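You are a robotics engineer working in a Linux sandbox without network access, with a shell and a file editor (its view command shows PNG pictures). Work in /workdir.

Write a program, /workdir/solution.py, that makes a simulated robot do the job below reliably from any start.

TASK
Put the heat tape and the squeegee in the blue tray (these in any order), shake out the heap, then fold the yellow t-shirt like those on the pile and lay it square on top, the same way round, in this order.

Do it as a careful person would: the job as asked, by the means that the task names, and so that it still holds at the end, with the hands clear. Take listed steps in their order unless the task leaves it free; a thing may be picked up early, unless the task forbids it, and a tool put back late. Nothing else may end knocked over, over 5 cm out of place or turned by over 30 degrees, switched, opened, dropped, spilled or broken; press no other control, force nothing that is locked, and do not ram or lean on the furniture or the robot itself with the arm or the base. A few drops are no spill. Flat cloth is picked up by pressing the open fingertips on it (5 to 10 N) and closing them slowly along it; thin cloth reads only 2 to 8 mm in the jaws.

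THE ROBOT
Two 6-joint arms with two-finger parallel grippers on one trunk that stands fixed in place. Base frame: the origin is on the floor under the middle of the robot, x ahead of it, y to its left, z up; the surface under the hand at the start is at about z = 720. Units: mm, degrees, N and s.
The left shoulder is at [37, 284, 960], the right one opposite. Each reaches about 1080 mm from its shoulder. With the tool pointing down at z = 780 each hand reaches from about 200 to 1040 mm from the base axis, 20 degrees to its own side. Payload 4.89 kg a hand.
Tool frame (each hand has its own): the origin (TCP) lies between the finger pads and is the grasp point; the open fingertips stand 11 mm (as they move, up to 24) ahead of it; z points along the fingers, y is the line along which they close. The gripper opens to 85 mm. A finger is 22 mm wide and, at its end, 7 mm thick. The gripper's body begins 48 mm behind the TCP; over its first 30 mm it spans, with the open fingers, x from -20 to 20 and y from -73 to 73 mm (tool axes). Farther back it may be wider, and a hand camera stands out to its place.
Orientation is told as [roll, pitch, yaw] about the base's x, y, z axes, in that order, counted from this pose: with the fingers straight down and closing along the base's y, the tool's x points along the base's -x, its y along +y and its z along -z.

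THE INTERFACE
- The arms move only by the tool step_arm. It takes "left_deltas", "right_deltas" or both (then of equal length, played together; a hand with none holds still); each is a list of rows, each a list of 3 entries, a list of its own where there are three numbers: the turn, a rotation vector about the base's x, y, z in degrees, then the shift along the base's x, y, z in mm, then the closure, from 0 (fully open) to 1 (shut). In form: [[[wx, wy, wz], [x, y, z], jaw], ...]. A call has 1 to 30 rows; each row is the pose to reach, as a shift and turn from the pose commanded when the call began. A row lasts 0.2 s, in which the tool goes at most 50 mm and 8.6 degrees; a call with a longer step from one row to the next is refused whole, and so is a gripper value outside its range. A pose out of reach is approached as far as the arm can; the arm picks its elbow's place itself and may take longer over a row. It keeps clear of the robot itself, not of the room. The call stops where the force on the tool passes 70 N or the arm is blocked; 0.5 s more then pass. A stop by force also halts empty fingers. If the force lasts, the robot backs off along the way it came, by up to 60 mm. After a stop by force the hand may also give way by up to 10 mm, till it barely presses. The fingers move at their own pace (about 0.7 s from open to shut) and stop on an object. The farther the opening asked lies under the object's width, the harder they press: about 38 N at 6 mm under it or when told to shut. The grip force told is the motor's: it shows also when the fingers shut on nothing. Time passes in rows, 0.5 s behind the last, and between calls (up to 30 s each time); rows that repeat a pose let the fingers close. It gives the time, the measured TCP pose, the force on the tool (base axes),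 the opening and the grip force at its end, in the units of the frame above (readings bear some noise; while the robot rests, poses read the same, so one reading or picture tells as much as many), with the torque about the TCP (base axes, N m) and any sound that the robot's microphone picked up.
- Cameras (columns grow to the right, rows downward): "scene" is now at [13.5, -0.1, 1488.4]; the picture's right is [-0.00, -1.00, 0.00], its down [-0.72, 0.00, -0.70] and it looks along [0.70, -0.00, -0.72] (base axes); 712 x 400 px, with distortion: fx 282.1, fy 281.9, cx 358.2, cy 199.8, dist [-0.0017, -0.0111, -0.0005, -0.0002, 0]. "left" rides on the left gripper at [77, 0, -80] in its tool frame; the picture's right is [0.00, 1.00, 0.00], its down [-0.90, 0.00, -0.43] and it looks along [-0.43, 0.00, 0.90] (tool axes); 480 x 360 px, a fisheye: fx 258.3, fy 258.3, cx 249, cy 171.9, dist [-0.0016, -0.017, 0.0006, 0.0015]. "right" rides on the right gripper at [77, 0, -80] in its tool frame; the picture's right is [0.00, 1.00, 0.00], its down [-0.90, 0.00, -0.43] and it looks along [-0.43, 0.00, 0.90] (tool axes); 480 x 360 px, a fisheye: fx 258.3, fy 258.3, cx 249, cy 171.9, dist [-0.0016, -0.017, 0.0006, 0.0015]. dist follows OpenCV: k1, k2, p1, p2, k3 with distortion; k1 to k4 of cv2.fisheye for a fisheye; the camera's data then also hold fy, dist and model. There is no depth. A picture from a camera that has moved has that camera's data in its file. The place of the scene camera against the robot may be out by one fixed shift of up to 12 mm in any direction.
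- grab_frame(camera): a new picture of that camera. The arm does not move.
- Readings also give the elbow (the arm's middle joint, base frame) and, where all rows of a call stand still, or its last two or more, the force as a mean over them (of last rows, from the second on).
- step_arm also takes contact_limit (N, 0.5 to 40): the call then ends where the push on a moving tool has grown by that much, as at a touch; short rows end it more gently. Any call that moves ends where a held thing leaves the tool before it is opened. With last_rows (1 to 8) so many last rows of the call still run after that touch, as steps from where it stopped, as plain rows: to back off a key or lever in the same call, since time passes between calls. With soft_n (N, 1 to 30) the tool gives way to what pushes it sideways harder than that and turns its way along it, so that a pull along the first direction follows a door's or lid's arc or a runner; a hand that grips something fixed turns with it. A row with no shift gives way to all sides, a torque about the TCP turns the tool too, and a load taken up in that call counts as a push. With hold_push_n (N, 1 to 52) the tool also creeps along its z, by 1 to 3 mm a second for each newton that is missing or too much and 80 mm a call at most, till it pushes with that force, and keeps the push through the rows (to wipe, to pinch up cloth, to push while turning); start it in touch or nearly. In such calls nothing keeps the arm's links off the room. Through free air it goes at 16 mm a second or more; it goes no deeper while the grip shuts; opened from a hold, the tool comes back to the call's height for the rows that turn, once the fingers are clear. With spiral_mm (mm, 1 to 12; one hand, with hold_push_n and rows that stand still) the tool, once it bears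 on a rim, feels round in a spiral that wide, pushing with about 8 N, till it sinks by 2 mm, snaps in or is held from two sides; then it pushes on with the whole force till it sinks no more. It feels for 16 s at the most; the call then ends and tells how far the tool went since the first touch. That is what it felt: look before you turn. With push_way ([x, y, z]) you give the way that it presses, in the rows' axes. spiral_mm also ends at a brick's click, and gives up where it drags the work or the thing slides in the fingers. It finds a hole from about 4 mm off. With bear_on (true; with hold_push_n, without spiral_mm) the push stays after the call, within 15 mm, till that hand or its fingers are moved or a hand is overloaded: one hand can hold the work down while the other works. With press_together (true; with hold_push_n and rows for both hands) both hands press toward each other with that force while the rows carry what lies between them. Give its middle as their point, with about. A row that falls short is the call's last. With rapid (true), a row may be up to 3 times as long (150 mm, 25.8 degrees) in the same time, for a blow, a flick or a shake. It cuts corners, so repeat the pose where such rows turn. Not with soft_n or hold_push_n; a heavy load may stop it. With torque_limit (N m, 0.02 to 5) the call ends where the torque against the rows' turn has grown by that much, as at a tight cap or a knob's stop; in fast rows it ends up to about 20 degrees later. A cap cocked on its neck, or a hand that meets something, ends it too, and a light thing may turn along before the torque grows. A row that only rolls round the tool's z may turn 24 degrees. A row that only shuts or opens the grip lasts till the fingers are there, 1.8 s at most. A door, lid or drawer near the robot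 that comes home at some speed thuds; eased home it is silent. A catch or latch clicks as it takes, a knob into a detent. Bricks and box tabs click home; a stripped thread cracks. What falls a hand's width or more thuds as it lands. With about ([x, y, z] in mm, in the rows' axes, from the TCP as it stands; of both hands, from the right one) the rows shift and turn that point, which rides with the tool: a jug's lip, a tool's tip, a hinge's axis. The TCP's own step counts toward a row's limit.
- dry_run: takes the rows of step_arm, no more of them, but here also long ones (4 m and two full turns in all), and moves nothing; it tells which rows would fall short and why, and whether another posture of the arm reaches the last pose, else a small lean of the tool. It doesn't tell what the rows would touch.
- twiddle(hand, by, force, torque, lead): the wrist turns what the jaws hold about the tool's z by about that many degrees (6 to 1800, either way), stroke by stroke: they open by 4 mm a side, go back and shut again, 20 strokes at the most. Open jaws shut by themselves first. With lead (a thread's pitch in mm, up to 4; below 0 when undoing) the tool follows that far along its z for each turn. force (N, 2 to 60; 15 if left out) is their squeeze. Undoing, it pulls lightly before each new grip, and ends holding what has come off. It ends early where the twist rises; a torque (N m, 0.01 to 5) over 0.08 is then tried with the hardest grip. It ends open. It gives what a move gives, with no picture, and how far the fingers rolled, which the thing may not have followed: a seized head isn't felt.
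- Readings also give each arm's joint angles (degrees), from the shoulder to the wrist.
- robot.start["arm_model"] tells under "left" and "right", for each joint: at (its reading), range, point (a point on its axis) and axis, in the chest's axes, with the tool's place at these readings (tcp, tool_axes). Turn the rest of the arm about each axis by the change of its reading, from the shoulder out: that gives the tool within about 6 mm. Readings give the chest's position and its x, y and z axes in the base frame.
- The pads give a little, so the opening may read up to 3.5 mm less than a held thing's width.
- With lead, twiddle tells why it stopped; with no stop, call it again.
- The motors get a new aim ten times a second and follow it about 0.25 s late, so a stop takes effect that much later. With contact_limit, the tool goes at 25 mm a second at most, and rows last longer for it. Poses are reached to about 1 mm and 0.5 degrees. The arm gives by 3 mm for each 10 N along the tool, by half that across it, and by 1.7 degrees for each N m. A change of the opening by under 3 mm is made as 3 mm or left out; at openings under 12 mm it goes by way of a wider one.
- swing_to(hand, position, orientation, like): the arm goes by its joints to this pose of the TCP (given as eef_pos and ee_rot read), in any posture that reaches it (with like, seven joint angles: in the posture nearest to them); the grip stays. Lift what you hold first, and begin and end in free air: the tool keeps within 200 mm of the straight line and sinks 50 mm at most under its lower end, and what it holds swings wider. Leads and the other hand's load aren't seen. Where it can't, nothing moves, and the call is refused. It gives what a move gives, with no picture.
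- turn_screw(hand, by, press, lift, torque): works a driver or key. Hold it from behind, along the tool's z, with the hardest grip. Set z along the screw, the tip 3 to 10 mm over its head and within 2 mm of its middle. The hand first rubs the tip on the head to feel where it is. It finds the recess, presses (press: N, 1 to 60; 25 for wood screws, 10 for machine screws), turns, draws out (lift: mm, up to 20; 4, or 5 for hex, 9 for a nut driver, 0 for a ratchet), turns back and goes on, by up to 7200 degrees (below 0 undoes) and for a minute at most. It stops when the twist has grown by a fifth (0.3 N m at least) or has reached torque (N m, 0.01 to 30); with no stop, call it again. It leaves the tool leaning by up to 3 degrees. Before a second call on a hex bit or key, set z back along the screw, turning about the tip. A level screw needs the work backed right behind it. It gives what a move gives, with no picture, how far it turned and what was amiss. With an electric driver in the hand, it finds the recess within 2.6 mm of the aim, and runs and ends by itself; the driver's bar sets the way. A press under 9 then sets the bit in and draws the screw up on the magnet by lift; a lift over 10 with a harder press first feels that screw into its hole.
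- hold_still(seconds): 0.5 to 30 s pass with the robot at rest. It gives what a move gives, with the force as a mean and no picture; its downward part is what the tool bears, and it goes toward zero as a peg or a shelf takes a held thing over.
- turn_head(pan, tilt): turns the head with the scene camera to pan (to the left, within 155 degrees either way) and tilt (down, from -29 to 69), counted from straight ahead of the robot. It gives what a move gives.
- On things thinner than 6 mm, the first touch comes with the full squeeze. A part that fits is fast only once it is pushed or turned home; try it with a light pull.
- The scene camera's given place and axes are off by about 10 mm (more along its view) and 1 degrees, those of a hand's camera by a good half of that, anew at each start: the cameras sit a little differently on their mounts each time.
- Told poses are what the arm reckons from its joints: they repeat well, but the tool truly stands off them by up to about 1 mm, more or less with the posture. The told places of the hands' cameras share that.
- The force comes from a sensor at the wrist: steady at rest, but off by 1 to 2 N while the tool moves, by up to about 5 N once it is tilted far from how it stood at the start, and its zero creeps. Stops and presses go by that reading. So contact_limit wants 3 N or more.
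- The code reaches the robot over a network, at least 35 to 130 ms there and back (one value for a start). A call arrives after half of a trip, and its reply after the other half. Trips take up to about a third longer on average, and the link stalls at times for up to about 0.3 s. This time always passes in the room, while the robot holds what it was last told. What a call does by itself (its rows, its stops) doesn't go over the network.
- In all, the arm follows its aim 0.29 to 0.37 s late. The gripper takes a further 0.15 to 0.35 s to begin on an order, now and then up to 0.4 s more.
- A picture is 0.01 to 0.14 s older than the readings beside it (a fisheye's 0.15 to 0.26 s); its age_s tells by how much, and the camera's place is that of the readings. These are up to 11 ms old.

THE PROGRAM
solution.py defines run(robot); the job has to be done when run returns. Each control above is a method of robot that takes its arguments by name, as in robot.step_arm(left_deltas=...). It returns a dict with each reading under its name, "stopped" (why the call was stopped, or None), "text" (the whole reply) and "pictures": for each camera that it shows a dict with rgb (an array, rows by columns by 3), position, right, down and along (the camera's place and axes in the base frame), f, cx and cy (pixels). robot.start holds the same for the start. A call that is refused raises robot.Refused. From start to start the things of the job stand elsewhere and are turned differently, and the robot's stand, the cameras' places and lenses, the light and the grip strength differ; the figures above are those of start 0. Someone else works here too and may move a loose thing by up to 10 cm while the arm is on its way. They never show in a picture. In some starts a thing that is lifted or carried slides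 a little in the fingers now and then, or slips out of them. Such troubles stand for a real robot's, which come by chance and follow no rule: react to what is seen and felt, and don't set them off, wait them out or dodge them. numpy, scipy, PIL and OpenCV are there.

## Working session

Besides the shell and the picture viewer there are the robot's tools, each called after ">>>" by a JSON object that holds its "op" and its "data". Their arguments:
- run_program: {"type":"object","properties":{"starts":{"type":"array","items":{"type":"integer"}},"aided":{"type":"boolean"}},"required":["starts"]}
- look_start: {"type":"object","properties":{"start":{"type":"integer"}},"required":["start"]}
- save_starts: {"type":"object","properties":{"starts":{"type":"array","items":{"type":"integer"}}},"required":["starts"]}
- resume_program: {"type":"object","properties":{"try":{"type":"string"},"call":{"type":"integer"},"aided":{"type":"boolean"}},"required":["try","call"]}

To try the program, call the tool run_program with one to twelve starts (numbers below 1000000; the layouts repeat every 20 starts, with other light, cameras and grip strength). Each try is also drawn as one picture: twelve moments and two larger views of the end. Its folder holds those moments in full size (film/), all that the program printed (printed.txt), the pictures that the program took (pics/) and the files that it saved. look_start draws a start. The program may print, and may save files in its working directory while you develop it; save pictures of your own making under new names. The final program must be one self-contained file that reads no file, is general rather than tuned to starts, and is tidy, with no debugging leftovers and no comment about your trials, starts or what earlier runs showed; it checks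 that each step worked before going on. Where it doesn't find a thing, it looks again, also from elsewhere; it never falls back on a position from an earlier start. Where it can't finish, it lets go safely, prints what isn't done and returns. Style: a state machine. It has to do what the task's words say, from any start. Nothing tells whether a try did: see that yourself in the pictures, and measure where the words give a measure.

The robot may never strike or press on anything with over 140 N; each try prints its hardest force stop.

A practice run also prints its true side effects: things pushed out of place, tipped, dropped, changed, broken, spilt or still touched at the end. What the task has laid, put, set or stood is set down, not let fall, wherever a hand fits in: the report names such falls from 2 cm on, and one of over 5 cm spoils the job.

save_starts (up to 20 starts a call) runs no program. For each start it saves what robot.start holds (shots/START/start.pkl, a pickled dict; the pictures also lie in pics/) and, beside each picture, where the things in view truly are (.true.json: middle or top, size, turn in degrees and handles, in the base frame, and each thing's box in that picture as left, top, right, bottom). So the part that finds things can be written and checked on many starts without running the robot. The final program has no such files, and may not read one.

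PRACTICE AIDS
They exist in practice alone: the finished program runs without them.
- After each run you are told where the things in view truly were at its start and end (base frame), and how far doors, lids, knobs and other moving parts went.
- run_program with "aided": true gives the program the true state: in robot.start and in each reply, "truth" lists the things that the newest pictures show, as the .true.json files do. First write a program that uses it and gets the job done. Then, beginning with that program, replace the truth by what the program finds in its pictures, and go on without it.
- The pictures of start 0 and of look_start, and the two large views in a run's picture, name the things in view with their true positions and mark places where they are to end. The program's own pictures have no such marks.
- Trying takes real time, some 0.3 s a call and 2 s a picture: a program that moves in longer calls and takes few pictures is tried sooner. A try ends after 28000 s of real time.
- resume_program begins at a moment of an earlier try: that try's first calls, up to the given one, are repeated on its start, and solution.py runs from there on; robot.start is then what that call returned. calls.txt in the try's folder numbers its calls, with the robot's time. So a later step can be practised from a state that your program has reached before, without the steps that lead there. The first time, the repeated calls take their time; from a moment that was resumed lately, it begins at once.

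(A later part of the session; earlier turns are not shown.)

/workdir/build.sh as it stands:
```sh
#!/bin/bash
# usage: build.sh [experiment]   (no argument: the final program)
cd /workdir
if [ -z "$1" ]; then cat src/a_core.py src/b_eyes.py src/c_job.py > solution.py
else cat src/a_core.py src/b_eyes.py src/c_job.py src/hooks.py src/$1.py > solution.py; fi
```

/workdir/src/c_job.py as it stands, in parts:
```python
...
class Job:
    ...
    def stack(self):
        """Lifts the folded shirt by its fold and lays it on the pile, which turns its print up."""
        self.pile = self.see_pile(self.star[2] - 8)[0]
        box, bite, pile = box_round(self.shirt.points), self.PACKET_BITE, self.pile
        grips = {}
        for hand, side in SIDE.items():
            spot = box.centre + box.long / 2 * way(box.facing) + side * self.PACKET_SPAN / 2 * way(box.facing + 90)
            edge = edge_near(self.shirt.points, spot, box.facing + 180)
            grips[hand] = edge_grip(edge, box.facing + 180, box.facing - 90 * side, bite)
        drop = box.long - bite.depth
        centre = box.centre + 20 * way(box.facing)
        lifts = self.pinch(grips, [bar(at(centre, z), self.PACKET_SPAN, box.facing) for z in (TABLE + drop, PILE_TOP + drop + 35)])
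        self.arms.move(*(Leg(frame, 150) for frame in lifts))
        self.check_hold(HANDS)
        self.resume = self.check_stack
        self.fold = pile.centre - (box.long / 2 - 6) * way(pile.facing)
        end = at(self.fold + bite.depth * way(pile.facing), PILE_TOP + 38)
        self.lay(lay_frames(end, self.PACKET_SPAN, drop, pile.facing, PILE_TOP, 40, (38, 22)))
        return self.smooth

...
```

```bash
cd /workdir && cat src/b_eyes.py
```

```text
# ---------------------------------------------------------------- seeing

TABLE_COLOUR = np.array([125.0, 160.0, 140.0])
FINGER_ROW = 200  # below this row of a hand camera's picture the fingers are in view


def project(picture, points):
    x, y, z = np.moveaxis((points - picture["position"]) @ picture["axes"].T, -1, 0)
    k = picture["dist"]
    if picture["model"] == "fisheye":
        radius = np.maximum(np.hypot(x, y), 1e-9)
        angle = np.arctan2(radius, z)
        scale = angle * (1 + k[0] * angle ** 2 + k[1] * angle ** 4 + k[2] * angle ** 6 + k[3] * angle ** 8) / radius
        u, v = x * scale, y * scale
        valid = (angle < 0.95) & (picture["fy"] * v + picture["cy"] < FINGER_ROW)
    else:
        a, b = x / np.maximum(z, 1.0), y / np.maximum(z, 1.0)
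        r2 = np.minimum(a * a + b * b, 3.0)
        scale = 1 + k[0] * r2 + k[1] * r2 ** 2 + k[4] * r2 ** 3
        u = a * scale + 2 * k[2] * a * b + k[3] * (r2 + 2 * a * a)
        v = b * scale + k[2] * (r2 + 2 * b * b) + 2 * k[3] * a * b
        valid = r2 < 3.0
    u, v = picture["f"] * u + picture["cx"], picture["fy"] * v + picture["cy"]
    rows, columns = picture["rgb"].shape[:2]
    return u.astype(np.float32), v.astype(np.float32), valid & (u > 1) & (v > 1) & (u < columns - 2) & (v < rows - 2)


def disc(radius):
    return cv2.getStructuringElement(cv2.MORPH_ELLIPSE, (2 * int(radius) + 1,) * 2)


def grown(mask, cells):
    return (cv2.dilate if cells > 0 else cv2.erode)(mask.astype(np.uint8), disc(abs(cells))) > 0


def blobs(mask, least):
    """The connected parts of at least so many cells, holes filled, largest first."""
    outlines, _ = cv2.findContours(mask.astype(np.uint8), cv2.RETR_EXTERNAL, cv2.CHAIN_APPROX_NONE)
    outlines = sorted((o for o in outlines if cv2.contourArea(o) >= least), key=cv2.contourArea, reverse=True)
    return [cv2.drawContours(np.zeros(mask.shape, np.uint8), [o], 0, 1, -1) > 0 for o in outlines]


class Colours:
    """Sorts white-balanced pixels by the colours of the things in this job."""

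    def __init__(self, rgb):
        self.rgb = rgb
        red, green, blue = np.moveaxis(rgb / (rgb.max(-1, keepdims=True) + 1.0), -1, 0)
        lit = rgb.max(-1) > 25
        self.yellowness = (np.minimum(red, green) - blue) * lit * (green > 0.75 * red) * (green < 1.15 * red)
        self.yellow = self.yellowness > 0.35
        self.blue = lit & (blue - red > 0.24) & (blue - green > 0.1)
        self.redness = lit * (red - green)
        self.green = lit & (green - red > 0.36) & (green - blue > 0.22)
        self.table = lit & (green - red > 0.1) & (green - red < 0.36) & (green > blue) & (green - blue < 0.25)


class TopView(Colours):
    """Pictures laid out on a level plane; each cell comes from the picture that sees it most steeply."""

    def __init__(self, pictures, z, centre=(730.0, 0.0), half=(400.0, 620.0), cell=2.0):
        self.cell = cell
        self.xy = np.stack(np.meshgrid(*(c + np.arange(-h, h, cell) for c, h in zip(centre, half)), indexing="ij"), -1)
        points = np.dstack([self.xy, np.full(self.xy.shape[:2], z)])
        rgb, steepest = np.zeros(points.shape, np.float32), np.zeros(points.shape[:2])
        for picture in pictures:
            u, v, valid = project(picture, points)
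            steep = valid * (picture["position"][2] - z) / length(points - picture["position"])
            better = steep > steepest
            rgb[better], steepest[better] = cv2.remap(picture["rgb"], u, v, cv2.INTER_LINEAR)[better], steep[better]
        self.seen = steepest > 0
        super().__init__(rgb)

    def on_table(self):
        """Blanks what lies beyond the table's edges."""
        cells = [np.argwhere(part)[:, ::-1] for part in blobs(grown(self.table, -2), 4000 / self.cell ** 2)]
        if cells:
            top = cv2.fillConvexPoly(np.zeros(self.seen.shape, np.uint8), cv2.convexHull(np.int32(np.vstack(cells))), 1)
            super().__init__(self.rgb * top[..., None])
        return self

    def stars(self):
        """The middles of the whole blue prints that have yellow all round them."""
        return [self.xy[blob].mean(0) for blob in blobs(self.blue, 900 / self.cell ** 2)
                if (self.yellowness[grown(blob, 14 / self.cell) & ~grown(blob, 9 / self.cell)] > 0.28).mean() > 0.75]


def nudged(picture, error):
    """The picture with its camera shifted and turned by error, which is given in the camera's own axes."""
    turn = Rotation.from_rotvec(error[3:], degrees=True).as_matrix()
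    return {**picture, "position": picture["position"] + error[:3] @ picture["axes"], "axes": turn.T @ picture["axes"]}


class Eyes:
    """Takes white-balanced pictures and corrects the hand cameras for the way they sit on their mounts."""

    def __init__(self, robot):
        self.robot = robot
        self.error = {camera: np.zeros(6) for camera in robot.start["pictures"]}
        self.gain = {camera: self.balance(picture["rgb"]) for camera, picture in robot.start["pictures"].items()}

    @staticmethod
    def balance(rgb):
        pixels = rgb[:FINGER_ROW].reshape(-1, 3).astype(float)
        red, green, blue = pixels.T
        table = (green > 70) & (green > 1.02 * red) & (green > 0.96 * blue) & (blue > 0.84 * red)
        return TABLE_COLOUR / np.median(pixels[table], 0) if table.sum() > 2000 else np.ones(3)

    def look(self, camera):
        raw = self.robot.grab_frame(camera=camera)["pictures"][camera]
        picture = {**raw, "rgb": (raw["rgb"] * self.gain[camera]).astype(np.float32),
                   "position": np.array(raw["position"], float),
                   "axes": np.array([raw["right"], raw["down"], raw["along"]], float)}
        return nudged(picture, self.error[camera])

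    def calibrate(self, sightings, guess):
        """Fits the mounts to sightings (hand, picture, point on the ray) of one spot. Returns the spot and the worst miss."""
        def misses(unknown):
            spot, errors = unknown[:3], dict(zip(HANDS, unknown[3:].reshape(2, 6)))
            rows = []
            for hand, picture, point in sightings:
                true = nudged(picture, errors[hand])
                ray = (picture["axes"] @ (point - picture["position"])) @ true["axes"]
                rows.append(np.cross(spot - true["position"], ray / length(ray)))
            return np.concatenate(rows + [0.7 * unknown[3:] / np.tile(np.repeat([4.0, 0.4], 3), 2)])

        result = least_squares(misses, np.r_[guess, np.zeros(12)])
        worst = length(result.fun[:-12].reshape(-1, 3)).max()
        if worst < 3.0:
            self.error.update(zip(HANDS, result.x[3:].reshape(2, 6)))
        return result.x[:3], worst


Box = namedtuple("Box", "centre facing long wide")
Shirt = namedtuple("Shirt", "points hidden print_up view")


def box_round(points, facing=0.0):
    """The smallest rectangle round the points; its long measure runs along the side nearest to the heading facing."""
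    angle = wrap(cv2.minAreaRect(points.astype(np.float32))[2], facing, 90.0)
    axes = np.array([way(angle), way(angle + 90)])
    low, high = (points @ axes.T).min(0), (points @ axes.T).max(0)
    return Box((low + high) / 2 @ axes, angle, *(high - low))


def offset_in(box, points):
    """Where points lie from the middle of a box, along it and to its left."""
    return (points - box.centre) @ np.array([way(box.facing), way(box.facing + 90)]).T


def outside(box, points):
    """How far points lie outside a box."""
    return (np.abs(offset_in(box, points)) - (box.long / 2, box.wide / 2)).max(-1)


def sticking_out(points):
    """How far anything juts out from the two sides of a folded shirt."""
    box = box_round(points)
    along, aside = offset_in(box, points).T
    marks = np.linspace(-0.42, 0.36, 24) * box.long
    edges = np.array([[(side * aside[np.abs(along - mark) < 3]).max(initial=0) for mark in marks] for side in (1, -1)])
    return (edges.max(1) - np.median(edges, 1)).max()


def creased_area(view, box):
    """The area of the dark furrows on a folded shirt, leaving out its edges, collar and print."""
    light, printed = cv2.GaussianBlur(view.rgb[..., :2].sum(-1), (0, 0), 1.0), grown(view.blue, 4 / view.cell)
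    light[printed] = np.percentile(light[view.yellow], 90)
    dark = cv2.morphologyEx(light, cv2.MORPH_BLACKHAT, disc(7 / view.cell)) / (light + 20)
    field = Box(box.centre - 30 * way(box.facing), box.facing, box.long - 90, box.wide - 28)
    return ((dark > 0.1) & (outside(field, view.xy) < 0) & ~grown(printed, 5 / view.cell)).sum() * view.cell ** 2


def long_box(points):
    """The smallest rectangle round the points, facing along its longer side."""
    return max(box_round(points, 45.0), box_round(points, 135.0), key=lambda box: box.long)


def parts_of_size(view, mask, least, most):
    """The connected parts, without their thin offshoots, whose area lies between these bounds."""
    mask = grown(grown(mask, -1.5 / view.cell), 1.5 / view.cell)
    return [part for part in blobs(mask, least / view.cell ** 2) if part.sum() * view.cell ** 2 < most]


def find_tray(view):
    parts = parts_of_size(view, grown(grown(view.blue, 3 / view.cell), -3 / view.cell), 6000, 25000)
    return long_box(view.xy[parts[0]]) if parts else None


def ring_mean(view, image, inner, outer):
    """The mean of the image over a ring round each cell."""
    cells = int(outer / view.cell)
    radius = np.hypot(*np.mgrid[-cells:cells + 1, -cells:cells + 1]) * view.cell
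    ring = (radius >= inner) & (radius <= outer)
    return cv2.filter2D(image, -1, np.float32(ring / ring.sum()))


def find_tape(view):
    """Finds a roll that is redder than what lies round it and has a dark hole."""
    red, redness = view.rgb[..., 0], np.maximum(view.redness, 0)
    hole = np.maximum(1 - ring_mean(view, red, 0, 12) / (ring_mean(view, red, 14, 24) + 1), 0)
    score = hole * (ring_mean(view, redness, 0, 25) - ring_mean(view, redness, 31, 38))
    best = np.unravel_index(score.argmax(), score.shape)
    return Box(view.xy[best], 0.0, 54.0, 54.0) if score[best] > 0.055 else None


def find_squeegee(view):
    """Finds the green blade; the handle lies along that side of it which is redder."""
    parts = parts_of_size(view, view.green, 300, 2500)
    if not parts:
        return None
    blade = long_box(view.xy[parts[0]])
    along, aside = ((view.xy - blade.centre) @ way(blade.facing + turn) for turn in (0, 90))
    side = max((1, -1), key=lambda side: view.redness[(np.abs(along) < 25) & (np.abs(side * aside - 19) < 7)].mean())
    return Box(blade.centre + 11 * side * way(blade.facing + 90), blade.facing, 70.0, 36.0)


# ---------------------------------------------------------------- the shirt's shape

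# Points of the flat shirt, as (down from the collar, sideways from the middle).
SHIRT_LENGTH = 442.0
HALF_OUTLINE = np.array([(10, 0), (0, 50), (45, 135), (126, 240), (205, 176), (192, 150), (SHIRT_LENGTH, 147)], float)
OUTLINE = np.vstack([HALF_OUTLINE, HALF_OUTLINE[:0:-1] * [1, -1]])
MIDDLE = np.array([200.0, 0.0])
PRINT = np.array([155.0, 0.0])
NECK = np.array([45.0, 0.0])
NECKLINE = np.array([(20, 0) + 55 * way(angle) for angle in range(-55, 56, 5)])
SHOULDER = np.array([36.0, 115.0])
SLEEVE_TIP, HEM_CORNER = HALF_OUTLINE[3], HALF_OUTLINE[-1]


class Lie(namedtuple("Lie", "x y facing crease depth")):
    """How the shirt lies: the place of its middle, the heading from collar to hem, and one straight fold.

    Points of the shirt are (down from the collar, sideways). Those more than depth from its middle, along the
    heading crease, are folded over or under.
    """

    def beyond(self, points):
        return (points - MIDDLE) @ way(self.crease) - self.depth

    def place(self, points):
        points = np.asarray(points, float)
        folded = points - MIDDLE - 2 * np.maximum(self.beyond(points), 0)[..., None] * way(self.crease)
        return folded @ np.array([way(self.facing), way(self.facing + 90)]) + (self.x, self.y)

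    def parts(self):
        """The outlines of the two sides of the fold, as they lie."""
        over = self.beyond(OUTLINE)
        parts = ([], [])
        for a, b, s, t in zip(OUTLINE, np.roll(OUTLINE, -1, 0), over, np.roll(over, -1)):
            parts[int(s > 0)].append(a)
            if (s > 0) != (t > 0):
                for part in parts:
                    part.append(a + (b - a) * s / (s - t))
        return [self.place(part) for part in parts if len(part) > 2]

    def bare(self, point, margin):
        """Whether this point of the shirt is at least margin away from the fold and from the other side of it."""
        over = float(self.beyond(np.asarray(point, float)))
        twin = point - 2 * over * way(self.crease)
        return abs(over) > margin and cv2.pointPolygonTest(OUTLINE.astype(np.float32), tuple(twin), True) < -margin

    def can_be_pinched(self, point):
        """Whether nothing but the cloth close by it lies over or under this point of the shirt."""
        return abs(self.beyond(point)) < 85 or self.bare(point, 20)

    def drawn(self, origin, cell, size):
        image = np.zeros((size, size), np.uint8)
        for part in self.parts():
            cv2.fillPoly(image, [np.int32((part[:, ::-1] - origin[::-1]) / cell * 16)], 1, shift=4)
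        return image


def shows_neckline(view, lie):
    """Whether the deep seam round the front of the collar is in view."""
    light = view.rgb[..., :2].sum(-1)
    dark = cv2.morphologyEx(light, cv2.MORPH_BLACKHAT, disc(2)) / (light + 20)
    seams = np.array([lie.place(NECKLINE + shift) for shift in product(np.arange(-13, 14, 1.5), np.arange(-15, 16, 2))])
    cells = ((seams - view.xy[0, 0]) / view.cell).astype(np.float32)
    return np.percentile(cv2.remap(dark, cells[..., 1], cells[..., 0], cv2.INTER_LINEAR), 30, axis=1).max() > 0.03


def lies_face_up(shirt, lie):
    """Whether that part of the shirt which is not folded over has its front up."""
    if shows_neckline(shirt.view, lie):
        return lie.beyond(NECK) <= 0
    if shirt.print_up:
        return lie.beyond(PRINT) <= 0
    return lie.beyond(NECK if lie.bare(NECK, 10) else PRINT) > 0


class Body(namedtuple("Body", "collar facing across long")):
    """An outspread shirt: the middle of its collar, the headings from there to its hem and along the hem, and its length."""

    @classmethod
    def of(cls, points):
        """Measures cloth that lies with its collar toward the robot."""
        x, y = points.T
        marks = np.percentile(y[(x > x.max() - 120) & (x < x.max() - 70)], np.linspace(8, 92, 22))
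        across = heading((theilslopes([x[np.abs(y - mark) < 3].max() for mark in marks], marks)[0], 1.0))
        down = points @ way(across - 90)
        collar, waist = points[down < down.min() + 30].mean(0), points[(down > down.max() - 70) & (down < down.max() - 25)].mean(0)
        body = cls(collar, heading(waist - collar), across, None)
        top = body.measure(points)[0].min()
        return body._replace(collar=body.place(top, 0), long=body.hem(points) - top)

    def hem(self, points):
        """How far down the cloth reaches about its middle."""
        down, out = self.measure(points)
        return np.median([down[np.abs(out - mark) < 3].max(initial=0) for mark in range(-70, 71, 10)])

    @property
    def shear(self):
        return wrap(self.across - 90 - self.facing)

    def reach(self, points, mark):
        """How far the cloth reaches to the left and to the right, so far down from the collar."""
        down, out = self.measure(points)
        return [(side * out[np.abs(down - mark) < 6]).max(initial=0) for side in (1, -1)]

    def flaw(self, points):
        """Under 1 if the shirt lies square and at its full size, with its collar, sleeves and hem corners out."""
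        down, out = self.measure(points)
        collar = max(down[np.abs(out - mark) < 4].min(initial=self.long) for mark in (50, -50))
        sleeves = min((side * out[down < 240]).max() for side in (1, -1))
        sides = min(self.reach(points, 270) + self.reach(points, self.long - 22))
        return max((434 - self.long) / 10, abs(self.shear) / 3, collar / 12, (157 - sides) / 8, (205 - sleeves) / 25)

    def place(self, down, out):
        return self.collar + down * way(self.facing) + out * way(self.across)

    def measure(self, points):
        """How far points lie down from the collar and out to the left."""
        return np.linalg.solve(np.array([way(self.facing), way(self.across)]).T, (points - self.collar).T)


def radii(points):
    """The middle of the points and how far they reach from it, in steps of five degrees."""
    offsets = points - points.mean(0)
    reach = np.zeros(72)
    np.maximum.at(reach, np.floor(np.degrees(np.arctan2(offsets[:, 1], offsets[:, 0])) / 5).astype(int) % 72, length(offsets))
    return points.mean(0), reach


class Matcher:
    """Finds the lie that best explains the shirt's silhouette."""

    CELL, SIZE, NO_FOLD = 4.0, 200, 400.0

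    def __init__(self):
        self.lies = [Lie(0, 0, 0, 0, self.NO_FOLD)]
        self.lies += [Lie(0, 0, 0, crease, depth) for crease in range(0, 360, 6)
                      for depth in np.arange(0, ((OUTLINE - MIDDLE) @ way(crease)).max(), 12)]
        origin = np.full(2, -400.0)
        shapes = [radii(np.argwhere(lie.drawn(origin, 5.0, 160)) * 5.0 + origin) for lie in self.lies]
        self.middles, self.reaches = (np.array(column) for column in zip(*shapes))

    def seeds(self, points, flat):
        middle, reach = radii(points)
        reaches = self.reaches[:1] if flat else self.reaches
        misfit = np.stack([np.abs(reaches - np.roll(reach, -step)).mean(1) for step in range(72)], 1)
        seeds = []
        for index, step in (divmod(rank, 72) for rank in np.argsort(misfit, axis=None)[:600]):
            x, y = middle - self.middles[index] @ np.array([way(5 * step), way(5 * step + 90)])
            lie = self.lies[index]._replace(x=x, y=y, facing=5.0 * step)
            if all(length(lie.place(OUTLINE) - other.place(OUTLINE)).mean() > 40 for other in seeds):
                seeds.append(lie)
            if len(seeds) == (5 if flat else 14):
                break
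        return seeds

    def fit(self, points, hidden, flat=False, seeds=None):
        """Returns the misfit, which is under 0.2 where the lie explains the silhouette well, and the lie."""
        origin = points.mean(0) - self.CELL * self.SIZE / 2

        def cells(xy):
            return tuple(np.clip(np.round((xy - origin) / self.CELL).astype(int), 0, self.SIZE - 1).T)

        seen = np.zeros((self.SIZE, self.SIZE), np.uint8)
        seen[cells(points)] = 1
        weight = np.minimum(sum(cv2.distanceTransform(part, cv2.DIST_L2, 3) for part in (seen, 1 - seen)), 5) / seen.sum()
        weight[cells(hidden)] = 0
        free = 3 if flat else 5
        results = []
        for lie in seeds or self.seeds(points, flat):
            def misfit(values):
                return float(weight[Lie(*values, *lie[free:]).drawn(origin, self.CELL, self.SIZE) != seen].sum())

            values = np.array(lie[:free], float)
            for scale in (1.0, 0.4):
                simplex = np.vstack([values, values + scale * np.diag([12, 12, 5, 5, 14][:free])])
                result = minimize(misfit, values, method="Nelder-Mead",
                                  options={"initial_simplex": simplex, "xatol": 0.7, "fatol": 0.002, "maxfev": 200})
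                values = result.x
            results.append((result.fun, Lie(*values, *lie[free:])))
        return min(results, key=lambda result: result[0])
```

```bash
cd /workdir && sed -i 's/PILE_TOP, 40, (38, 22)))/PILE_TOP, 40, (40, 22)))/' src/c_job.py && ./build.sh x0 && G='tight|SETB|Error|line |Done|done' timeout 550 python3 dev/mock.py 0,CH,SH,SS,flat 12,SH2,SS,flat 2>&1 | cut -c1-200 | tail -30
```

```text
Done.
start 0 ok 375 s 236 calls
Done.
start 12 ok 330 s 215 calls
```

```bash
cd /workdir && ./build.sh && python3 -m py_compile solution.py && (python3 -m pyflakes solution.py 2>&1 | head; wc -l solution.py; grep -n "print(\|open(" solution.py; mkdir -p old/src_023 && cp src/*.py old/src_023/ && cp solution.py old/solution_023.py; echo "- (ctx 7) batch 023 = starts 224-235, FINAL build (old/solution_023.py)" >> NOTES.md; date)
```

```text
python3.13: No module named pyflakes
1369 solution.py
783:                print(f"Setback: {setback}.")
787:        print("Not done: " + "; ".join(self.to_do) + "." if self.to_do else "Done.")
851:    def see_print(self):
1326:        star = self.see_print()
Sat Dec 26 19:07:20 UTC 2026
```

>>> {"op": "run_program", "data": {"starts": [224,225,226,227,228,229,230,231,232,233,234,235]}}

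```text
start 224: the program ran to its end; ended at 410 s after 233 calls; force stops 0; side effects: none; picture: runs/023_start224/film.png
truly, at the start (base frame, mm): heat tape middle [745.0, -280.0, 739.0], turned -89.0 degrees; tee tray top [846.0, -338.0, 733.0], turned -89.0 degrees; squeegee middle [747.0, -390.0, 740.0], turned -89.0 degrees; yellow t-shirt middle [649.0, 49.0, 748.0], its own corners (two of the hem, then the upper outer ends) [[698.0, 92.0, 722.0], [609.0, 115.0, 722.0], [570.0, 104.0, 721.0], [742.0, 41.0, 721.0]], the middle of its top edge [577.0, -23.0, 722.0], 21% lying open; folded yellow t-shirt middle [569.0, -346.0, 760.0], turned -88.0 degrees; folded yellow t-shirt middle [568.0, -342.0, 739.0], turned -90.0 degrees; shirt board middle [666.0, -341.0, 724.0], turned -89.0 degrees; blue tray middle [846.0, -338.0, 744.0], turned -89.0 degrees; napkin middle [702.0, 403.0, 738.0], its own corners [[626.0, 484.0, 725.0], [630.0, 325.0, 724.0], [775.0, 313.0, 734.0], [775.0, 483.0, 725.0]], 36% lying open; white bin middle [702.0, 405.0, 740.0], turned -90.0 degrees
truly, at the end (base frame, mm): heat tape middle [846.0, -304.0, 743.0], turned -89.0 degrees; tee tray top [846.0, -338.0, 733.0], turned -89.0 degrees; squeegee middle [847.0, -375.0, 744.0], turned -89.0 degrees; yellow t-shirt middle [563.0, -346.0, 784.0], its own corners (two of the hem, then the upper outer ends) [[658.0, -291.0, 777.0], [669.0, -361.0, 781.0], [597.0, -375.0, 779.0], [575.0, -299.0, 779.0]], the middle of its top edge [678.0, -341.0, 772.0], 26% lying open; folded yellow t-shirt middle [569.0, -346.0, 760.0], turned -88.0 degrees; folded yellow t-shirt middle [568.0, -342.0, 739.0], turned -90.0 degrees; napkin middle [702.0, 403.0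, 738.0], its own corners [[626.0, 484.0, 725.0], [630.0, 325.0, 724.0], [775.0, 313.0, 734.0], [775.0, 483.0, 725.0]], 36% lying open; shirt board middle [666.0, -341.0, 724.0], turned -89.0 degrees; white bin middle [702.0, 405.0, 740.0], turned -90.0 degrees
Done.

start 225: the program ran to its end; ended at 427 s after 233 calls; force stops 0; side effects: none; picture: runs/023_start225/film.png
truly, at the start (base frame, mm): heat tape middle [747.0, -296.0, 739.0], turned -93.0 degrees; tee tray top [843.0, -361.0, 733.0], turned -93.0 degrees; squeegee middle [740.0, -405.0, 740.0], turned -93.0 degrees; yellow t-shirt middle [642.0, 32.0, 748.0], its own corners (two of the hem, then the upper outer ends) [[660.0, -31.0, 722.0], [718.0, 39.0, 722.0], [726.0, 79.0, 721.0], [595.0, -49.0, 721.0]], the middle of its top edge [607.0, 128.0, 722.0], 20% lying open; folded yellow t-shirt middle [566.0, -348.0, 760.0], turned -92.0 degrees; folded yellow t-shirt middle [564.0, -347.0, 739.0], turned -95.0 degrees; shirt board middle [663.0, -351.0, 724.0], turned -93.0 degrees; napkin middle [702.0, 403.0, 738.0], its own corners [[626.0, 484.0, 725.0], [630.0, 325.0, 724.0], [775.0, 313.0, 734.0], [775.0, 483.0, 725.0]], 36% lying open; white bin middle [702.0, 405.0, 740.0], turned -90.0 degrees; blue tray middle [843.0, -361.0, 744.0], turned -93.0 degrees
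truly, at the end (base frame, mm): heat tape middle [846.0, -328.0, 743.0], turned -93.0 degrees; tee tray top [843.0, -361.0, 733.0], turned -93.0 degrees; squeegee middle [841.0, -400.0, 744.0], turned -93.0 degrees; yellow t-shirt middle [558.0, -345.0, 784.0], its own corners (two of the hem, then the upper outer ends) [[653.0, -317.0, 776.0], [662.0, -398.0, 775.0], [571.0, -397.0, 779.0], [549.0, -314.0, 779.0]], the middle of its top edge [674.0, -339.0, 772.0], 27% lying open; folded yellow t-shirt middle [566.0, -348.0, 760.0], turned -92.0 degrees; folded yellow t-shirt middle [564.0, -347.0, 739.0], turned -95.0 degrees; shirt board middle [663.0, -351.0, 724.0], turned -93.0 degrees; napkin middle [702.0, 403.0, 738.0], its own corners [[626.0, 484.0, 725.0], [630.0, 325.0, 724.0], [775.0, 313.0, 734.0], [775.0, 483.0, 725.0]], 36% lying open; white bin middle [702.0, 405.0, 740.0], turned -90.0 degrees
Done.

start 226: the program ran to its end; ended at 486 s after 276 calls; force stops 0; side effects: none; picture: runs/023_start226/film.png
truly, at the start (base frame, mm): heat tape middle [766.0, -332.0, 739.0], turned -97.0 degrees; tee tray top [858.0, -404.0, 733.0], turned -97.0 degrees; squeegee middle [752.0, -441.0, 740.0], turned -97.0 degrees; yellow t-shirt middle [647.0, 35.0, 748.0], its own corners (two of the hem, then the upper outer ends) [[696.0, -9.0, 722.0], [708.0, 82.0, 722.0], [692.0, 120.0, 721.0], [652.0, -58.0, 721.0]], the middle of its top edge [567.0, 97.0, 722.0], 20% lying open; folded yellow t-shirt middle [582.0, -372.0, 760.0], turned -96.0 degrees; shirt board middle [679.0, -381.0, 724.0], turned -97.0 degrees; folded yellow t-shirt middle [581.0, -374.0, 739.0], turned -99.0 degrees; napkin middle [702.0, 403.0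, 738.0], its own corners [[626.0, 484.0, 725.0], [630.0, 325.0, 724.0], [775.0, 313.0, 734.0], [775.0, 483.0, 725.0]], 36% lying open; blue tray middle [858.0, -404.0, 744.0], turned -97.0 degrees; white bin middle [702.0, 405.0, 740.0], turned -90.0 degrees
truly, at the end (base frame, mm): heat tape middle [863.0, -371.0, 743.0], turned -97.0 degrees; tee tray top [858.0, -404.0, 733.0], turned -97.0 degrees; squeegee middle [853.0, -441.0, 744.0], turned -96.0 degrees; yellow t-shirt middle [520.0, -49.0, 744.0], its own corners (two of the hem, then the upper outer ends) [[506.0, -141.0, 782.0], [450.0, -12.0, 741.0], [576.0, 47.0, 721.0], [456.0, -65.0, 721.0]], the middle of its top edge [505.0, 21.0, 737.0], 22% lying open; folded yellow t-shirt middle [582.0, -372.0, 760.0], turned -96.0 degrees; folded yellow t-shirt middle [581.0, -374.0, 739.0], turned -99.0 degrees; napkin middle [694.0, 411.0, 738.0], its own corners [[624.0, 496.0, 725.0], [617.0, 337.0, 725.0], [762.0, 316.0, 736.0], [774.0, 486.0, 725.0]], 37% lying open; shirt board middle [679.0, -381.0, 724.0], turned -97.0 degrees; white bin middle [695.0, 413.0, 740.0], turned -94.0 degrees
Setback: the arms were stopped: stopped in row 5 (left hand): the held thing left the tool; the commanded pose is now the measured one.
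Setback: the left hand holds no cloth.
Setback: the left hand holds no cloth.
Setback: the left hand holds no cloth.
Setback: the left hand holds no cloth.
Setback: the left hand holds no cloth.
Setback: the left hand holds no cloth.
Setback: the arms were stopped: stopped in row 3 (left hand): the held thing left the tool; the commanded pose is now the measured one.
Not done: folding the t-shirt and laying it on the pile.

start 227: the program ran to its end; ended at 397 s after 241 calls; force stops 0; side effects: none; picture: runs/023_start227/film.png
truly, at the start (base frame, mm): heat tape middle [786.0, -288.0, 739.0], turned -90.0 degrees; tee tray top [886.0, -348.0, 733.0], turned -90.0 degrees; squeegee middle [786.0, -398.0, 740.0], turned -90.0 degrees; yellow t-shirt middle [647.0, 35.0, 748.0], its own corners (two of the hem, then the upper outer ends) [[696.0, -10.0, 722.0], [708.0, 81.0, 722.0], [693.0, 119.0, 721.0], [650.0, -59.0, 721.0]], the middle of its top edge [567.0, 98.0, 722.0], 20% lying open; folded yellow t-shirt middle [609.0, -351.0, 760.0], turned -89.0 degrees; folded yellow t-shirt middle [608.0, -348.0, 739.0], turned -91.0 degrees; napkin middle [702.0, 403.0, 738.0], its own corners [[626.0, 484.0, 725.0], [630.0, 325.0, 724.0], [775.0, 313.0, 734.0], [775.0, 483.0, 725.0]], 36% lying open; white bin middle [702.0, 405.0, 740.0], turned -90.0 degrees; shirt board middle [706.0, -348.0, 724.0], turned -90.0 degrees; blue tray middle [886.0, -348.0, 744.0], turned -90.0 degrees
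truly, at the end (base frame, mm): heat tape middle [887.0, -315.0, 743.0], turned -90.0 degrees; tee tray top [886.0, -348.0, 733.0], turned -90.0 degrees; squeegee middle [887.0, -385.0, 744.0], turned -90.0 degrees; yellow t-shirt middle [606.0, -352.0, 783.0], its own corners (two of the hem, then the upper outer ends) [[705.0, -317.0, 777.0], [718.0, -399.0, 775.0], [627.0, -406.0, 780.0], [610.0, -305.0, 782.0]], the middle of its top edge [720.0, -340.0, 772.0], 28% lying open; folded yellow t-shirt middle [609.0, -351.0, 760.0], turned -89.0 degrees; folded yellow t-shirt middle [608.0, -348.0, 739.0], turned -91.0 degrees; napkin middle [702.0, 403.0, 738.0], its own corners [[626.0, 484.0, 725.0], [630.0, 325.0, 724.0], [775.0, 313.0, 734.0], [775.0, 483.0, 725.0]], 36% lying open; white bin middle [702.0, 405.0, 740.0], turned -90.0 degrees; shirt board middle [706.0, -348.0, 724.0], turned -90.0 degrees
Done.

start 228: the program ran to its end; ended at 396 s after 235 calls; force stops 0; side effects: none; picture: runs/023_start228/film.png
truly, at the start (base frame, mm): heat tape middle [774.0, -336.0, 739.0], turned -96.0 degrees; tee tray top [867.0, -406.0, 733.0], turned -96.0 degrees; squeegee middle [762.0, -445.0, 740.0], turned -96.0 degrees; yellow t-shirt middle [648.0, 36.0, 748.0], its own corners (two of the hem, then the upper outer ends) [[704.0, 1.0, 722.0], [700.0, 93.0, 722.0], [679.0, 127.0, 721.0], [668.0, -55.0, 721.0]], the middle of its top edge [559.0, 84.0, 722.0], 21% lying open; folded yellow t-shirt middle [591.0, -379.0, 760.0], turned -95.0 degrees; folded yellow t-shirt middle [589.0, -381.0, 739.0], turned -98.0 degrees; shirt board middle [688.0, -387.0, 724.0], turned -96.0 degrees; napkin middle [702.0, 403.0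, 738.0], its own corners [[626.0, 484.0, 725.0], [630.0, 325.0, 724.0], [775.0, 313.0, 734.0], [775.0, 483.0, 725.0]], 36% lying open; white bin middle [702.0, 405.0, 740.0], turned -90.0 degrees; blue tray middle [867.0, -406.0, 744.0], turned -96.0 degrees
truly, at the end (base frame, mm): heat tape middle [872.0, -374.0, 743.0], turned -96.0 degrees; tee tray top [867.0, -406.0, 733.0], turned -96.0 degrees; squeegee middle [863.0, -444.0, 744.0], turned -96.0 degrees; yellow t-shirt middle [587.0, -383.0, 784.0], its own corners (two of the hem, then the upper outer ends) [[692.0, -332.0, 780.0], [680.0, -421.0, 777.0], [596.0, -412.0, 779.0], [584.0, -386.0, 793.0]], the middle of its top edge [701.0, -384.0, 772.0], 27% lying open; folded yellow t-shirt middle [591.0, -379.0, 760.0], turned -95.0 degrees; folded yellow t-shirt middle [589.0, -381.0, 739.0], turned -98.0 degrees; napkin middle [702.0, 403.0, 738.0], its own corners [[626.0, 484.0, 725.0], [630.0, 325.0, 724.0], [775.0, 313.0, 734.0], [775.0, 483.0, 725.0]], 36% lying open; shirt board middle [688.0, -387.0, 724.0], turned -96.0 degrees; white bin middle [702.0, 405.0, 740.0], turned -90.0 degrees
Done.

start 229: the program ran to its end; ended at 849 s after 426 calls; force stops 0; side effects: none; picture: runs/023_start229/film.png
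truly, at the start (base frame, mm): heat tape middle [770.0, -327.0, 739.0], turned -108.0 degrees; tee tray top [847.0, -415.0, 733.0], turned -108.0 degrees; squeegee middle [737.0, -432.0, 740.0], turned -108.0 degrees; yellow t-shirt middle [629.0, 46.0, 748.0], its own corners (two of the hem, then the upper outer ends) [[564.0, 53.0, 722.0], [607.0, -28.0, 722.0], [641.0, -50.0, 721.0], [573.0, 119.0, 721.0]], the middle of its top edge [731.0, 40.0, 722.0], 20% lying open; napkin middle [701.0, 403.0, 738.0], its own corners [[625.0, 484.0, 725.0], [630.0, 325.0, 724.0], [775.0, 314.0, 734.0], [774.0, 483.0, 725.0]], 36% lying open; white bin middle [702.0, 405.0, 740.0], turned -90.0 degrees; folded yellow t-shirt middle [582.0, -334.0, 760.0], turned -106.0 degrees; folded yellow t-shirt middle [581.0, -330.0, 739.0], turned -109.0 degrees; shirt board middle [676.0, -360.0, 724.0], turned -108.0 degrees; blue tray middle [847.0, -415.0, 744.0], turned -108.0 degrees
truly, at the end (base frame, mm): heat tape middle [859.0, -384.0, 743.0], turned -107.0 degrees; tee tray top [847.0, -415.0, 733.0], turned -108.0 degrees; squeegee middle [837.0, -450.0, 744.0], turned -107.0 degrees; yellow t-shirt middle [581.0, -333.0, 784.0], its own corners (two of the hem, then the upper outer ends) [[687.0, -317.0, 781.0], [665.0, -401.0, 777.0], [591.0, -384.0, 782.0], [623.0, -300.0, 786.0]], the middle of its top edge [695.0, -342.0, 773.0], 27% lying open; folded yellow t-shirt middle [582.0, -334.0, 760.0], turned -106.0 degrees; folded yellow t-shirt middle [581.0, -330.0, 739.0], turned -109.0 degrees; napkin middle [701.0, 403.0, 738.0], its own corners [[625.0, 484.0, 725.0], [630.0, 325.0, 724.0], [775.0, 314.0, 734.0], [774.0, 483.0, 725.0]], 36% lying open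; shirt board middle [676.0, -360.0, 724.0], turned -108.0 degrees; white bin middle [702.0, 405.0, 740.0], turned -90.0 degrees
Setback: the folded side reaches 126 mm from the middle.
Done.

start 230: the program ran to its end; ended at 410 s after 241 calls; force stops 0; side effects: none; picture: runs/023_start230/film.png
truly, at the start (base frame, mm): heat tape middle [773.0, -281.0, 739.0], turned -94.0 degrees; tee tray top [869.0, -348.0, 733.0], turned -94.0 degrees; squeegee middle [766.0, -391.0, 740.0], turned -94.0 degrees; yellow t-shirt middle [632.0, 36.0, 748.0], its own corners (two of the hem, then the upper outer ends) [[587.0, -12.0, 722.0], [678.0, -26.0, 722.0], [715.0, -11.0, 721.0], [539.0, 34.0, 721.0]], the middle of its top edge [696.0, 115.0, 722.0], 20% lying open; folded yellow t-shirt middle [592.0, -332.0, 760.0], turned -93.0 degrees; folded yellow t-shirt middle [591.0, -332.0, 739.0], turned -95.0 degrees; shirt board middle [690.0, -336.0, 724.0], turned -94.0 degrees; napkin middle [701.0, 403.0, 738.0], its own corners [[625.0, 484.0, 725.0], [630.0, 325.0, 724.0], [775.0, 314.0, 734.0], [774.0, 483.0, 725.0]], 36% lying open; white bin middle [702.0, 405.0, 740.0], turned -90.0 degrees; blue tray middle [869.0, -348.0, 744.0], turned -94.0 degrees
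truly, at the end (base frame, mm): heat tape middle [874.0, -315.0, 743.0], turned -94.0 degrees; tee tray top [869.0, -348.0, 733.0], turned -94.0 degrees; squeegee middle [867.0, -385.0, 744.0], turned -94.0 degrees; yellow t-shirt middle [588.0, -333.0, 784.0], its own corners (two of the hem, then the upper outer ends) [[693.0, -299.0, 779.0], [688.0, -367.0, 780.0], [581.0, -354.0, 785.0], [600.0, -293.0, 780.0]], the middle of its top edge [699.0, -340.0, 772.0], 27% lying open; folded yellow t-shirt middle [592.0, -332.0, 760.0], turned -93.0 degrees; folded yellow t-shirt middle [591.0, -332.0, 739.0], turned -95.0 degrees; napkin middle [701.0, 403.0, 738.0], its own corners [[625.0, 484.0, 725.0], [630.0, 325.0, 724.0], [775.0, 314.0, 734.0], [774.0, 483.0, 725.0]], 36% lying open; white bin middle [702.0, 405.0, 740.0], turned -90.0 degrees; shirt board middle [690.0, -336.0, 724.0], turned -94.0 degrees
Done.

start 231: the program ran to its end; ended at 443 s after 242 calls; force stops 0; side effects: none; picture: runs/023_start231/film.png
truly, at the start (base frame, mm): heat tape middle [785.0, -331.0, 739.0], turned -93.0 degrees; tee tray top [882.0, -397.0, 733.0], turned -93.0 degrees; squeegee middle [779.0, -441.0, 740.0], turned -93.0 degrees; yellow t-shirt middle [630.0, 39.0, 748.0], its own corners (two of the hem, then the upper outer ends) [[571.0, 9.0, 722.0], [652.0, -35.0, 722.0], [692.0, -34.0, 721.0], [542.0, 69.0, 721.0]], the middle of its top edge [717.0, 91.0, 722.0], 20% lying open; folded yellow t-shirt middle [605.0, -383.0, 760.0], turned -92.0 degrees; folded yellow t-shirt middle [603.0, -382.0, 739.0], turned -95.0 degrees; napkin middle [702.0, 403.0, 738.0], its own corners [[626.0, 484.0, 725.0], [630.0, 325.0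, 724.0], [775.0, 313.0, 734.0], [775.0, 483.0, 725.0]], 36% lying open; white bin middle [702.0, 405.0, 740.0], turned -90.0 degrees; shirt board middle [702.0, -386.0, 724.0], turned -93.0 degrees
truly, at the end (base frame, mm): heat tape middle [885.0, -363.0, 743.0], turned -94.0 degrees; tee tray top [882.0, -397.0, 733.0], turned -93.0 degrees; squeegee middle [880.0, -435.0, 744.0], turned -94.0 degrees; yellow t-shirt middle [594.0, -376.0, 784.0], its own corners (two of the hem, then the upper outer ends) [[687.0, -362.0, 782.0], [703.0, -413.0, 775.0], [592.0, -398.0, 785.0], [604.0, -313.0, 781.0]], the middle of its top edge [710.0, -372.0, 772.0], 25% lying open; folded yellow t-shirt middle [605.0, -383.0, 760.0], turned -92.0 degrees; folded yellow t-shirt middle [603.0, -382.0, 739.0], turned -95.0 degrees; napkin middle [702.0, 403.0, 738.0], its own corners [[626.0, 484.0, 725.0], [630.0, 325.0, 724.0], [775.0, 313.0, 734.0], [775.0, 483.0, 725.0]], 36% lying open; white bin middle [702.0, 405.0, 740.0], turned -90.0 degrees; shirt board middle [702.0, -386.0, 724.0], turned -93.0 degrees
Done.

start 232: the program ran to its end; ended at 359 s after 215 calls; force stops 0; side effects: none; picture: runs/023_start232/film.png
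truly, at the start (base frame, mm): heat tape middle [767.0, -351.0, 739.0], turned -105.0 degrees; tee tray top [848.0, -434.0, 733.0], turned -105.0 degrees; squeegee middle [738.0, -457.0, 740.0], turned -105.0 degrees; yellow t-shirt middle [641.0, -18.0, 748.0], its own corners (two of the hem, then the upper outer ends) [[651.0, -82.0, 722.0], [718.0, -19.0, 722.0], [729.0, 20.0, 721.0], [585.0, -93.0, 721.0]], the middle of its top edge [617.0, 81.0, 722.0], 20% lying open; folded yellow t-shirt middle [579.0, -366.0, 760.0], turned -104.0 degrees; folded yellow t-shirt middle [577.0, -365.0, 739.0], turned -106.0 degrees; shirt board middle [674.0, -388.0, 724.0], turned -105.0 degrees; napkin middle [701.0, 353.0, 738.0], its own corners [[625.0, 434.0, 725.0], [630.0, 275.0, 724.0], [775.0, 264.0, 734.0], [774.0, 433.0, 725.0]], 36% lying open; blue tray middle [848.0, -434.0, 744.0], turned -105.0 degrees; white bin middle [702.0, 355.0, 740.0], turned -90.0 degrees
truly, at the end (base frame, mm): heat tape middle [858.0, -402.0, 743.0], turned -105.0 degrees; tee tray top [848.0, -434.0, 733.0], turned -105.0 degrees; squeegee middle [839.0, -471.0, 744.0], turned -105.0 degrees; yellow t-shirt middle [576.0, -364.0, 783.0], its own corners (two of the hem, then the upper outer ends) [[679.0, -362.0, 780.0], [669.0, -417.0, 776.0], [582.0, -418.0, 780.0], [614.0, -327.0, 779.0]], the middle of its top edge [688.0, -388.0, 772.0], 27% lying open; folded yellow t-shirt middle [579.0, -366.0, 760.0], turned -104.0 degrees; folded yellow t-shirt middle [577.0, -365.0, 739.0], turned -106.0 degrees; shirt board middle [674.0, -388.0, 724.0], turned -105.0 degrees; napkin middle [701.0, 353.0, 738.0], its own corners [[625.0, 434.0, 725.0], [630.0, 275.0, 724.0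], [775.0, 264.0, 734.0], [774.0, 433.0, 725.0]], 36% lying open; white bin middle [702.0, 355.0, 740.0], turned -90.0 degrees
Done.

start 233: the program ran to its end; ended at 505 s after 272 calls; force stops 0; side effects: none; picture: runs/023_start233/film.png
truly, at the start (base frame, mm): heat tape middle [765.0, -287.0, 739.0], turned -84.0 degrees; tee tray top [871.0, -337.0, 733.0], turned -84.0 degrees; squeegee middle [776.0, -397.0, 740.0], turned -84.0 degrees; yellow t-shirt middle [641.0, 54.0, 748.0], its own corners (two of the hem, then the upper outer ends) [[639.0, 119.0, 722.0], [565.0, 65.0, 722.0], [548.0, 28.0, 721.0], [706.0, 120.0, 721.0]], the middle of its top edge [651.0, -48.0, 722.0], 20% lying open; folded yellow t-shirt middle [595.0, -368.0, 760.0], turned -83.0 degrees; napkin middle [702.0, 403.0, 738.0], its own corners [[626.0, 484.0, 725.0], [630.0, 325.0, 724.0], [775.0, 313.0, 734.0], [775.0, 483.0, 725.0]], 36% lying open; white bin middle [702.0, 405.0, 740.0], turned -90.0 degrees; folded yellow t-shirt middle [595.0, -360.0, 739.0], turned -86.0 degrees; shirt board middle [692.0, -355.0, 724.0], turned -84.0 degrees
truly, at the end (base frame, mm): heat tape middle [869.0, -304.0, 743.0], turned -84.0 degrees; tee tray top [871.0, -337.0, 733.0], turned -84.0 degrees; squeegee middle [875.0, -374.0, 744.0], turned -84.0 degrees; yellow t-shirt middle [585.0, -369.0, 784.0], its own corners (two of the hem, then the upper outer ends) [[675.0, -324.0, 776.0], [684.0, -381.0, 778.0], [619.0, -392.0, 782.0], [640.0, -349.0, 798.0]], the middle of its top edge [699.0, -354.0, 772.0], 27% lying open; folded yellow t-shirt middle [595.0, -368.0, 760.0], turned -83.0 degrees; folded yellow t-shirt middle [595.0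, -360.0, 739.0], turned -86.0 degrees; napkin middle [702.0, 403.0, 738.0], its own corners [[626.0, 484.0, 725.0], [630.0, 325.0, 724.0], [775.0, 313.0, 734.0], [775.0, 483.0, 725.0]], 36% lying open; white bin middle [702.0, 405.0, 740.0], turned -90.0 degrees; shirt board middle [692.0, -355.0, 724.0], turned -84.0 degrees
Done.

start 234: the program ran to its end; ended at 612 s after 327 calls; force stops 0; side effects: none; picture: runs/023_start234/film.png
truly, at the start (base frame, mm): heat tape middle [777.0, -320.0, 739.0], turned -97.0 degrees; tee tray top [869.0, -392.0, 733.0], turned -97.0 degrees; squeegee middle [763.0, -429.0, 740.0], turned -97.0 degrees; yellow t-shirt middle [632.0, 35.0, 748.0], its own corners (two of the hem, then the upper outer ends) [[590.0, -15.0, 722.0], [681.0, -24.0, 722.0], [718.0, -8.0, 721.0], [539.0, 29.0, 721.0]], the middle of its top edge [693.0, 117.0, 722.0], 20% lying open; folded yellow t-shirt middle [593.0, -361.0, 760.0], turned -96.0 degrees; napkin middle [702.0, 403.0, 738.0], its own corners [[626.0, 484.0, 725.0], [630.0, 325.0, 724.0], [775.0, 313.0, 734.0], [775.0, 483.0, 725.0]], 36% lying open; folded yellow t-shirt middle [592.0, -363.0, 739.0], turned -98.0 degrees; white bin middle [702.0, 405.0, 740.0], turned -90.0 degrees; shirt board middle [690.0, -370.0, 724.0], turned -97.0 degrees; blue tray middle [869.0, -392.0, 744.0], turned -97.0 degrees
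truly, at the end (base frame, mm): heat tape middle [874.0, -359.0, 743.0], turned -97.0 degrees; tee tray top [869.0, -392.0, 733.0], turned -97.0 degrees; squeegee middle [866.0, -430.0, 744.0], turned -96.0 degrees; yellow t-shirt middle [591.0, -357.0, 783.0], its own corners (two of the hem, then the upper outer ends) [[695.0, -320.0, 783.0], [689.0, -404.0, 779.0], [614.0, -366.0, 783.0], [651.0, -314.0, 795.0]], the middle of its top edge [702.0, -371.0, 772.0], 28% lying open; folded yellow t-shirt middle [593.0, -361.0, 760.0], turned -96.0 degrees; folded yellow t-shirt middle [592.0, -363.0, 739.0], turned -98.0 degrees; napkin middle [702.0, 403.0, 738.0], its own corners [[626.0, 484.0, 725.0], [630.0, 325.0, 724.0], [775.0, 313.0, 734.0], [775.0, 483.0, 725.0]], 36% lying open; white bin middle [702.0, 405.0, 740.0], turned -90.0 degrees; shirt board middle [690.0, -370.0, 724.0], turned -97.0 degrees
Done.

start 235: the program ran to its end; ended at 512 s after 297 calls; force stops 0; side effects: none; picture: runs/023_start235/film.png
truly, at the start (base frame, mm): heat tape middle [741.0, -287.0, 739.0], turned -92.0 degrees; tee tray top [839.0, -350.0, 733.0], turned -92.0 degrees; squeegee middle [738.0, -397.0, 740.0], turned -92.0 degrees; yellow t-shirt middle [631.0, 49.0, 748.0], its own corners (two of the hem, then the upper outer ends) [[572.0, 78.0, 722.0], [585.0, -13.0, 722.0], [610.0, -45.0, 721.0], [602.0, 137.0, 721.0]], the middle of its top edge [725.0, 10.0, 722.0], 20% lying open; folded yellow t-shirt middle [562.0, -345.0, 760.0], turned -91.0 degrees; folded yellow t-shirt middle [560.0, -343.0, 739.0], turned -93.0 degrees; shirt board middle [659.0, -345.0, 724.0], turned -92.0 degrees; blue tray middle [839.0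, -350.0, 744.0], turned -92.0 degrees; napkin middle [701.0, 403.0, 738.0], its own corners [[625.0, 484.0, 725.0], [630.0, 325.0, 724.0], [775.0, 314.0, 734.0], [774.0, 483.0, 725.0]], 36% lying open; white bin middle [702.0, 405.0, 740.0], turned -90.0 degrees
truly, at the end (base frame, mm): heat tape middle [841.0, -317.0, 743.0], turned -73.0 degrees; tee tray top [839.0, -350.0, 733.0], turned -92.0 degrees; squeegee middle [839.0, -388.0, 744.0], turned -92.0 degrees; yellow t-shirt middle [558.0, -344.0, 783.0], its own corners (two of the hem, then the upper outer ends) [[652.0, -308.0, 777.0], [664.0, -377.0, 776.0], [569.0, -372.0, 779.0], [616.0, -329.0, 798.0]], the middle of its top edge [669.0, -346.0, 772.0], 27% lying open; folded yellow t-shirt middle [562.0, -345.0, 760.0], turned -91.0 degrees; folded yellow t-shirt middle [560.0, -343.0, 739.0], turned -93.0 degrees; shirt board middle [659.0, -345.0, 724.0], turned -92.0 degrees; napkin middle [701.0, 403.0, 738.0], its own corners [[625.0, 484.0, 725.0], [630.0, 325.0, 724.0], [775.0, 314.0, 734.0], [774.0, 483.0, 725.0]], 36% lying open; white bin middle [702.0, 405.0, 740.0], turned -90.0 degrees
Setback: something is in the way of the fingers at the heat tape.
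Done.
```

```bash
cd /workdir; cat dev/lib.py; ls runs/023_start226 runs/023_start226/pics | head -80; cat runs/023_start226/printed.txt | head -20
```

```text
import sys, re, glob, json, runpy, os, numpy as np, cv2
sys.path.insert(0, '/workdir/dev')
from views import looks, sheet
G = {}
exec(''.join(open('/workdir/src/%s.py' % f).read() for f in ('a_core', 'b_eyes', 'c_job')), G)
globals().update({k: v for k, v in G.items() if not k.startswith('__')})
def errors(d):
    for l in open(d + '/log.txt'):
        if 'ERR' in l: return {k: np.array(v) for k, v in eval(l.split('ERR')[1]).items()}
    return {k: np.zeros(6) for k in ('scene', 'left', 'right')}
def pic(path):
    d = os.path.dirname(os.path.dirname(path)); cam = path[:-4].split('_')[-1]
    raw = json.load(open(path[:-4] + '.json')); rgb = cv2.imread(path)[:, :, ::-1]
    first = sorted(glob.glob(f'{d}/pics/*_{cam}.png'))[0]
    p = {**raw, 'rgb': (rgb * Eyes.balance(cv2.imread(first)[:, :, ::-1])).astype(np.float32), 'position': np.array(raw['position'], float), 'axes': np.array([raw['right'], raw['down'], raw['along']], float)}
    return nudged(p, errors(d)[cam])
def draw(view, polys=(), pts=(), text=''):
    im = np.clip(view.rgb, 0, 255).astype(np.uint8)[::-1, ::-1].copy()
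    px = lambda P: (view.xy[-1, -1] - np.asarray(P, float)[..., :2])[..., ::-1] / view.cell
    for P in polys: cv2.polylines(im, [np.int32(px(P) * 16)], True, (255, 0, 0), 1, cv2.LINE_AA, 4)
    for P, n in pts:
        c = tuple(np.int32(px(P)).tolist()); cv2.circle(im, c, 2, (200, 0, 200), -1); cv2.putText(im, n, (c[0] + 3, c[1]), 0, 0.4, (200, 0, 200), 1)
    cv2.putText(im, text, (2, 12), 0, 0.42, (0, 0, 0), 3); cv2.putText(im, text, (2, 12), 0, 0.42, (255, 255, 255), 1)
    return im
runs/023_start226:
calls.txt
film
film.png
pics
printed.txt
solution.py

runs/023_start226/pics:
000_left.json
000_left.png
000_right.json
000_right.png
000_scene.json
000_scene.png
002_right.json
002_right.png
004_right.json
004_right.png
007_right.json
007_right.png
009_right.json
009_right.png
012_right.json
012_right.png
014_right.json
014_right.png
016_right.json
016_right.png
019_right.json
019_right.png
022_left.json
022_left.png
026_left.json
026_left.png
030_right.json
030_right.png
032_right.json
032_right.png
034_right.json
034_right.png
037_right.json
037_right.png
039_right.json
039_right.png
041_right.json
041_right.png
044_right.json
044_right.png
046_right.json
046_right.png
048_right.json
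048_right.png
051_right.json
051_right.png
061_right.json
061_right.png
064_right.json
064_right.png
066_right.json
066_right.png
068_right.json
068_right.png
071_right.json
071_right.png
073_right.json
073_right.png
075_right.json
075_right.png
078_right.json
078_right.png
080_right.json
080_right.png
091_right.json
091_right.png
094_right.json
094_right.png
096_right.json
096_right.png
098_right.json
Setback: the arms were stopped: stopped in row 5 (left hand): the held thing left the tool; the commanded pose is now the measured one.
Setback: the left hand holds no cloth.
Setback: the left hand holds no cloth.
Setback: the left hand holds no cloth.
Setback: the left hand holds no cloth.
Setback: the left hand holds no cloth.
Setback: the left hand holds no cloth.
Setback: the arms were stopped: stopped in row 3 (left hand): the held thing left the tool; the commanded pose is now the measured one.
Not done: folding the t-shirt and laying it on the pile.
```

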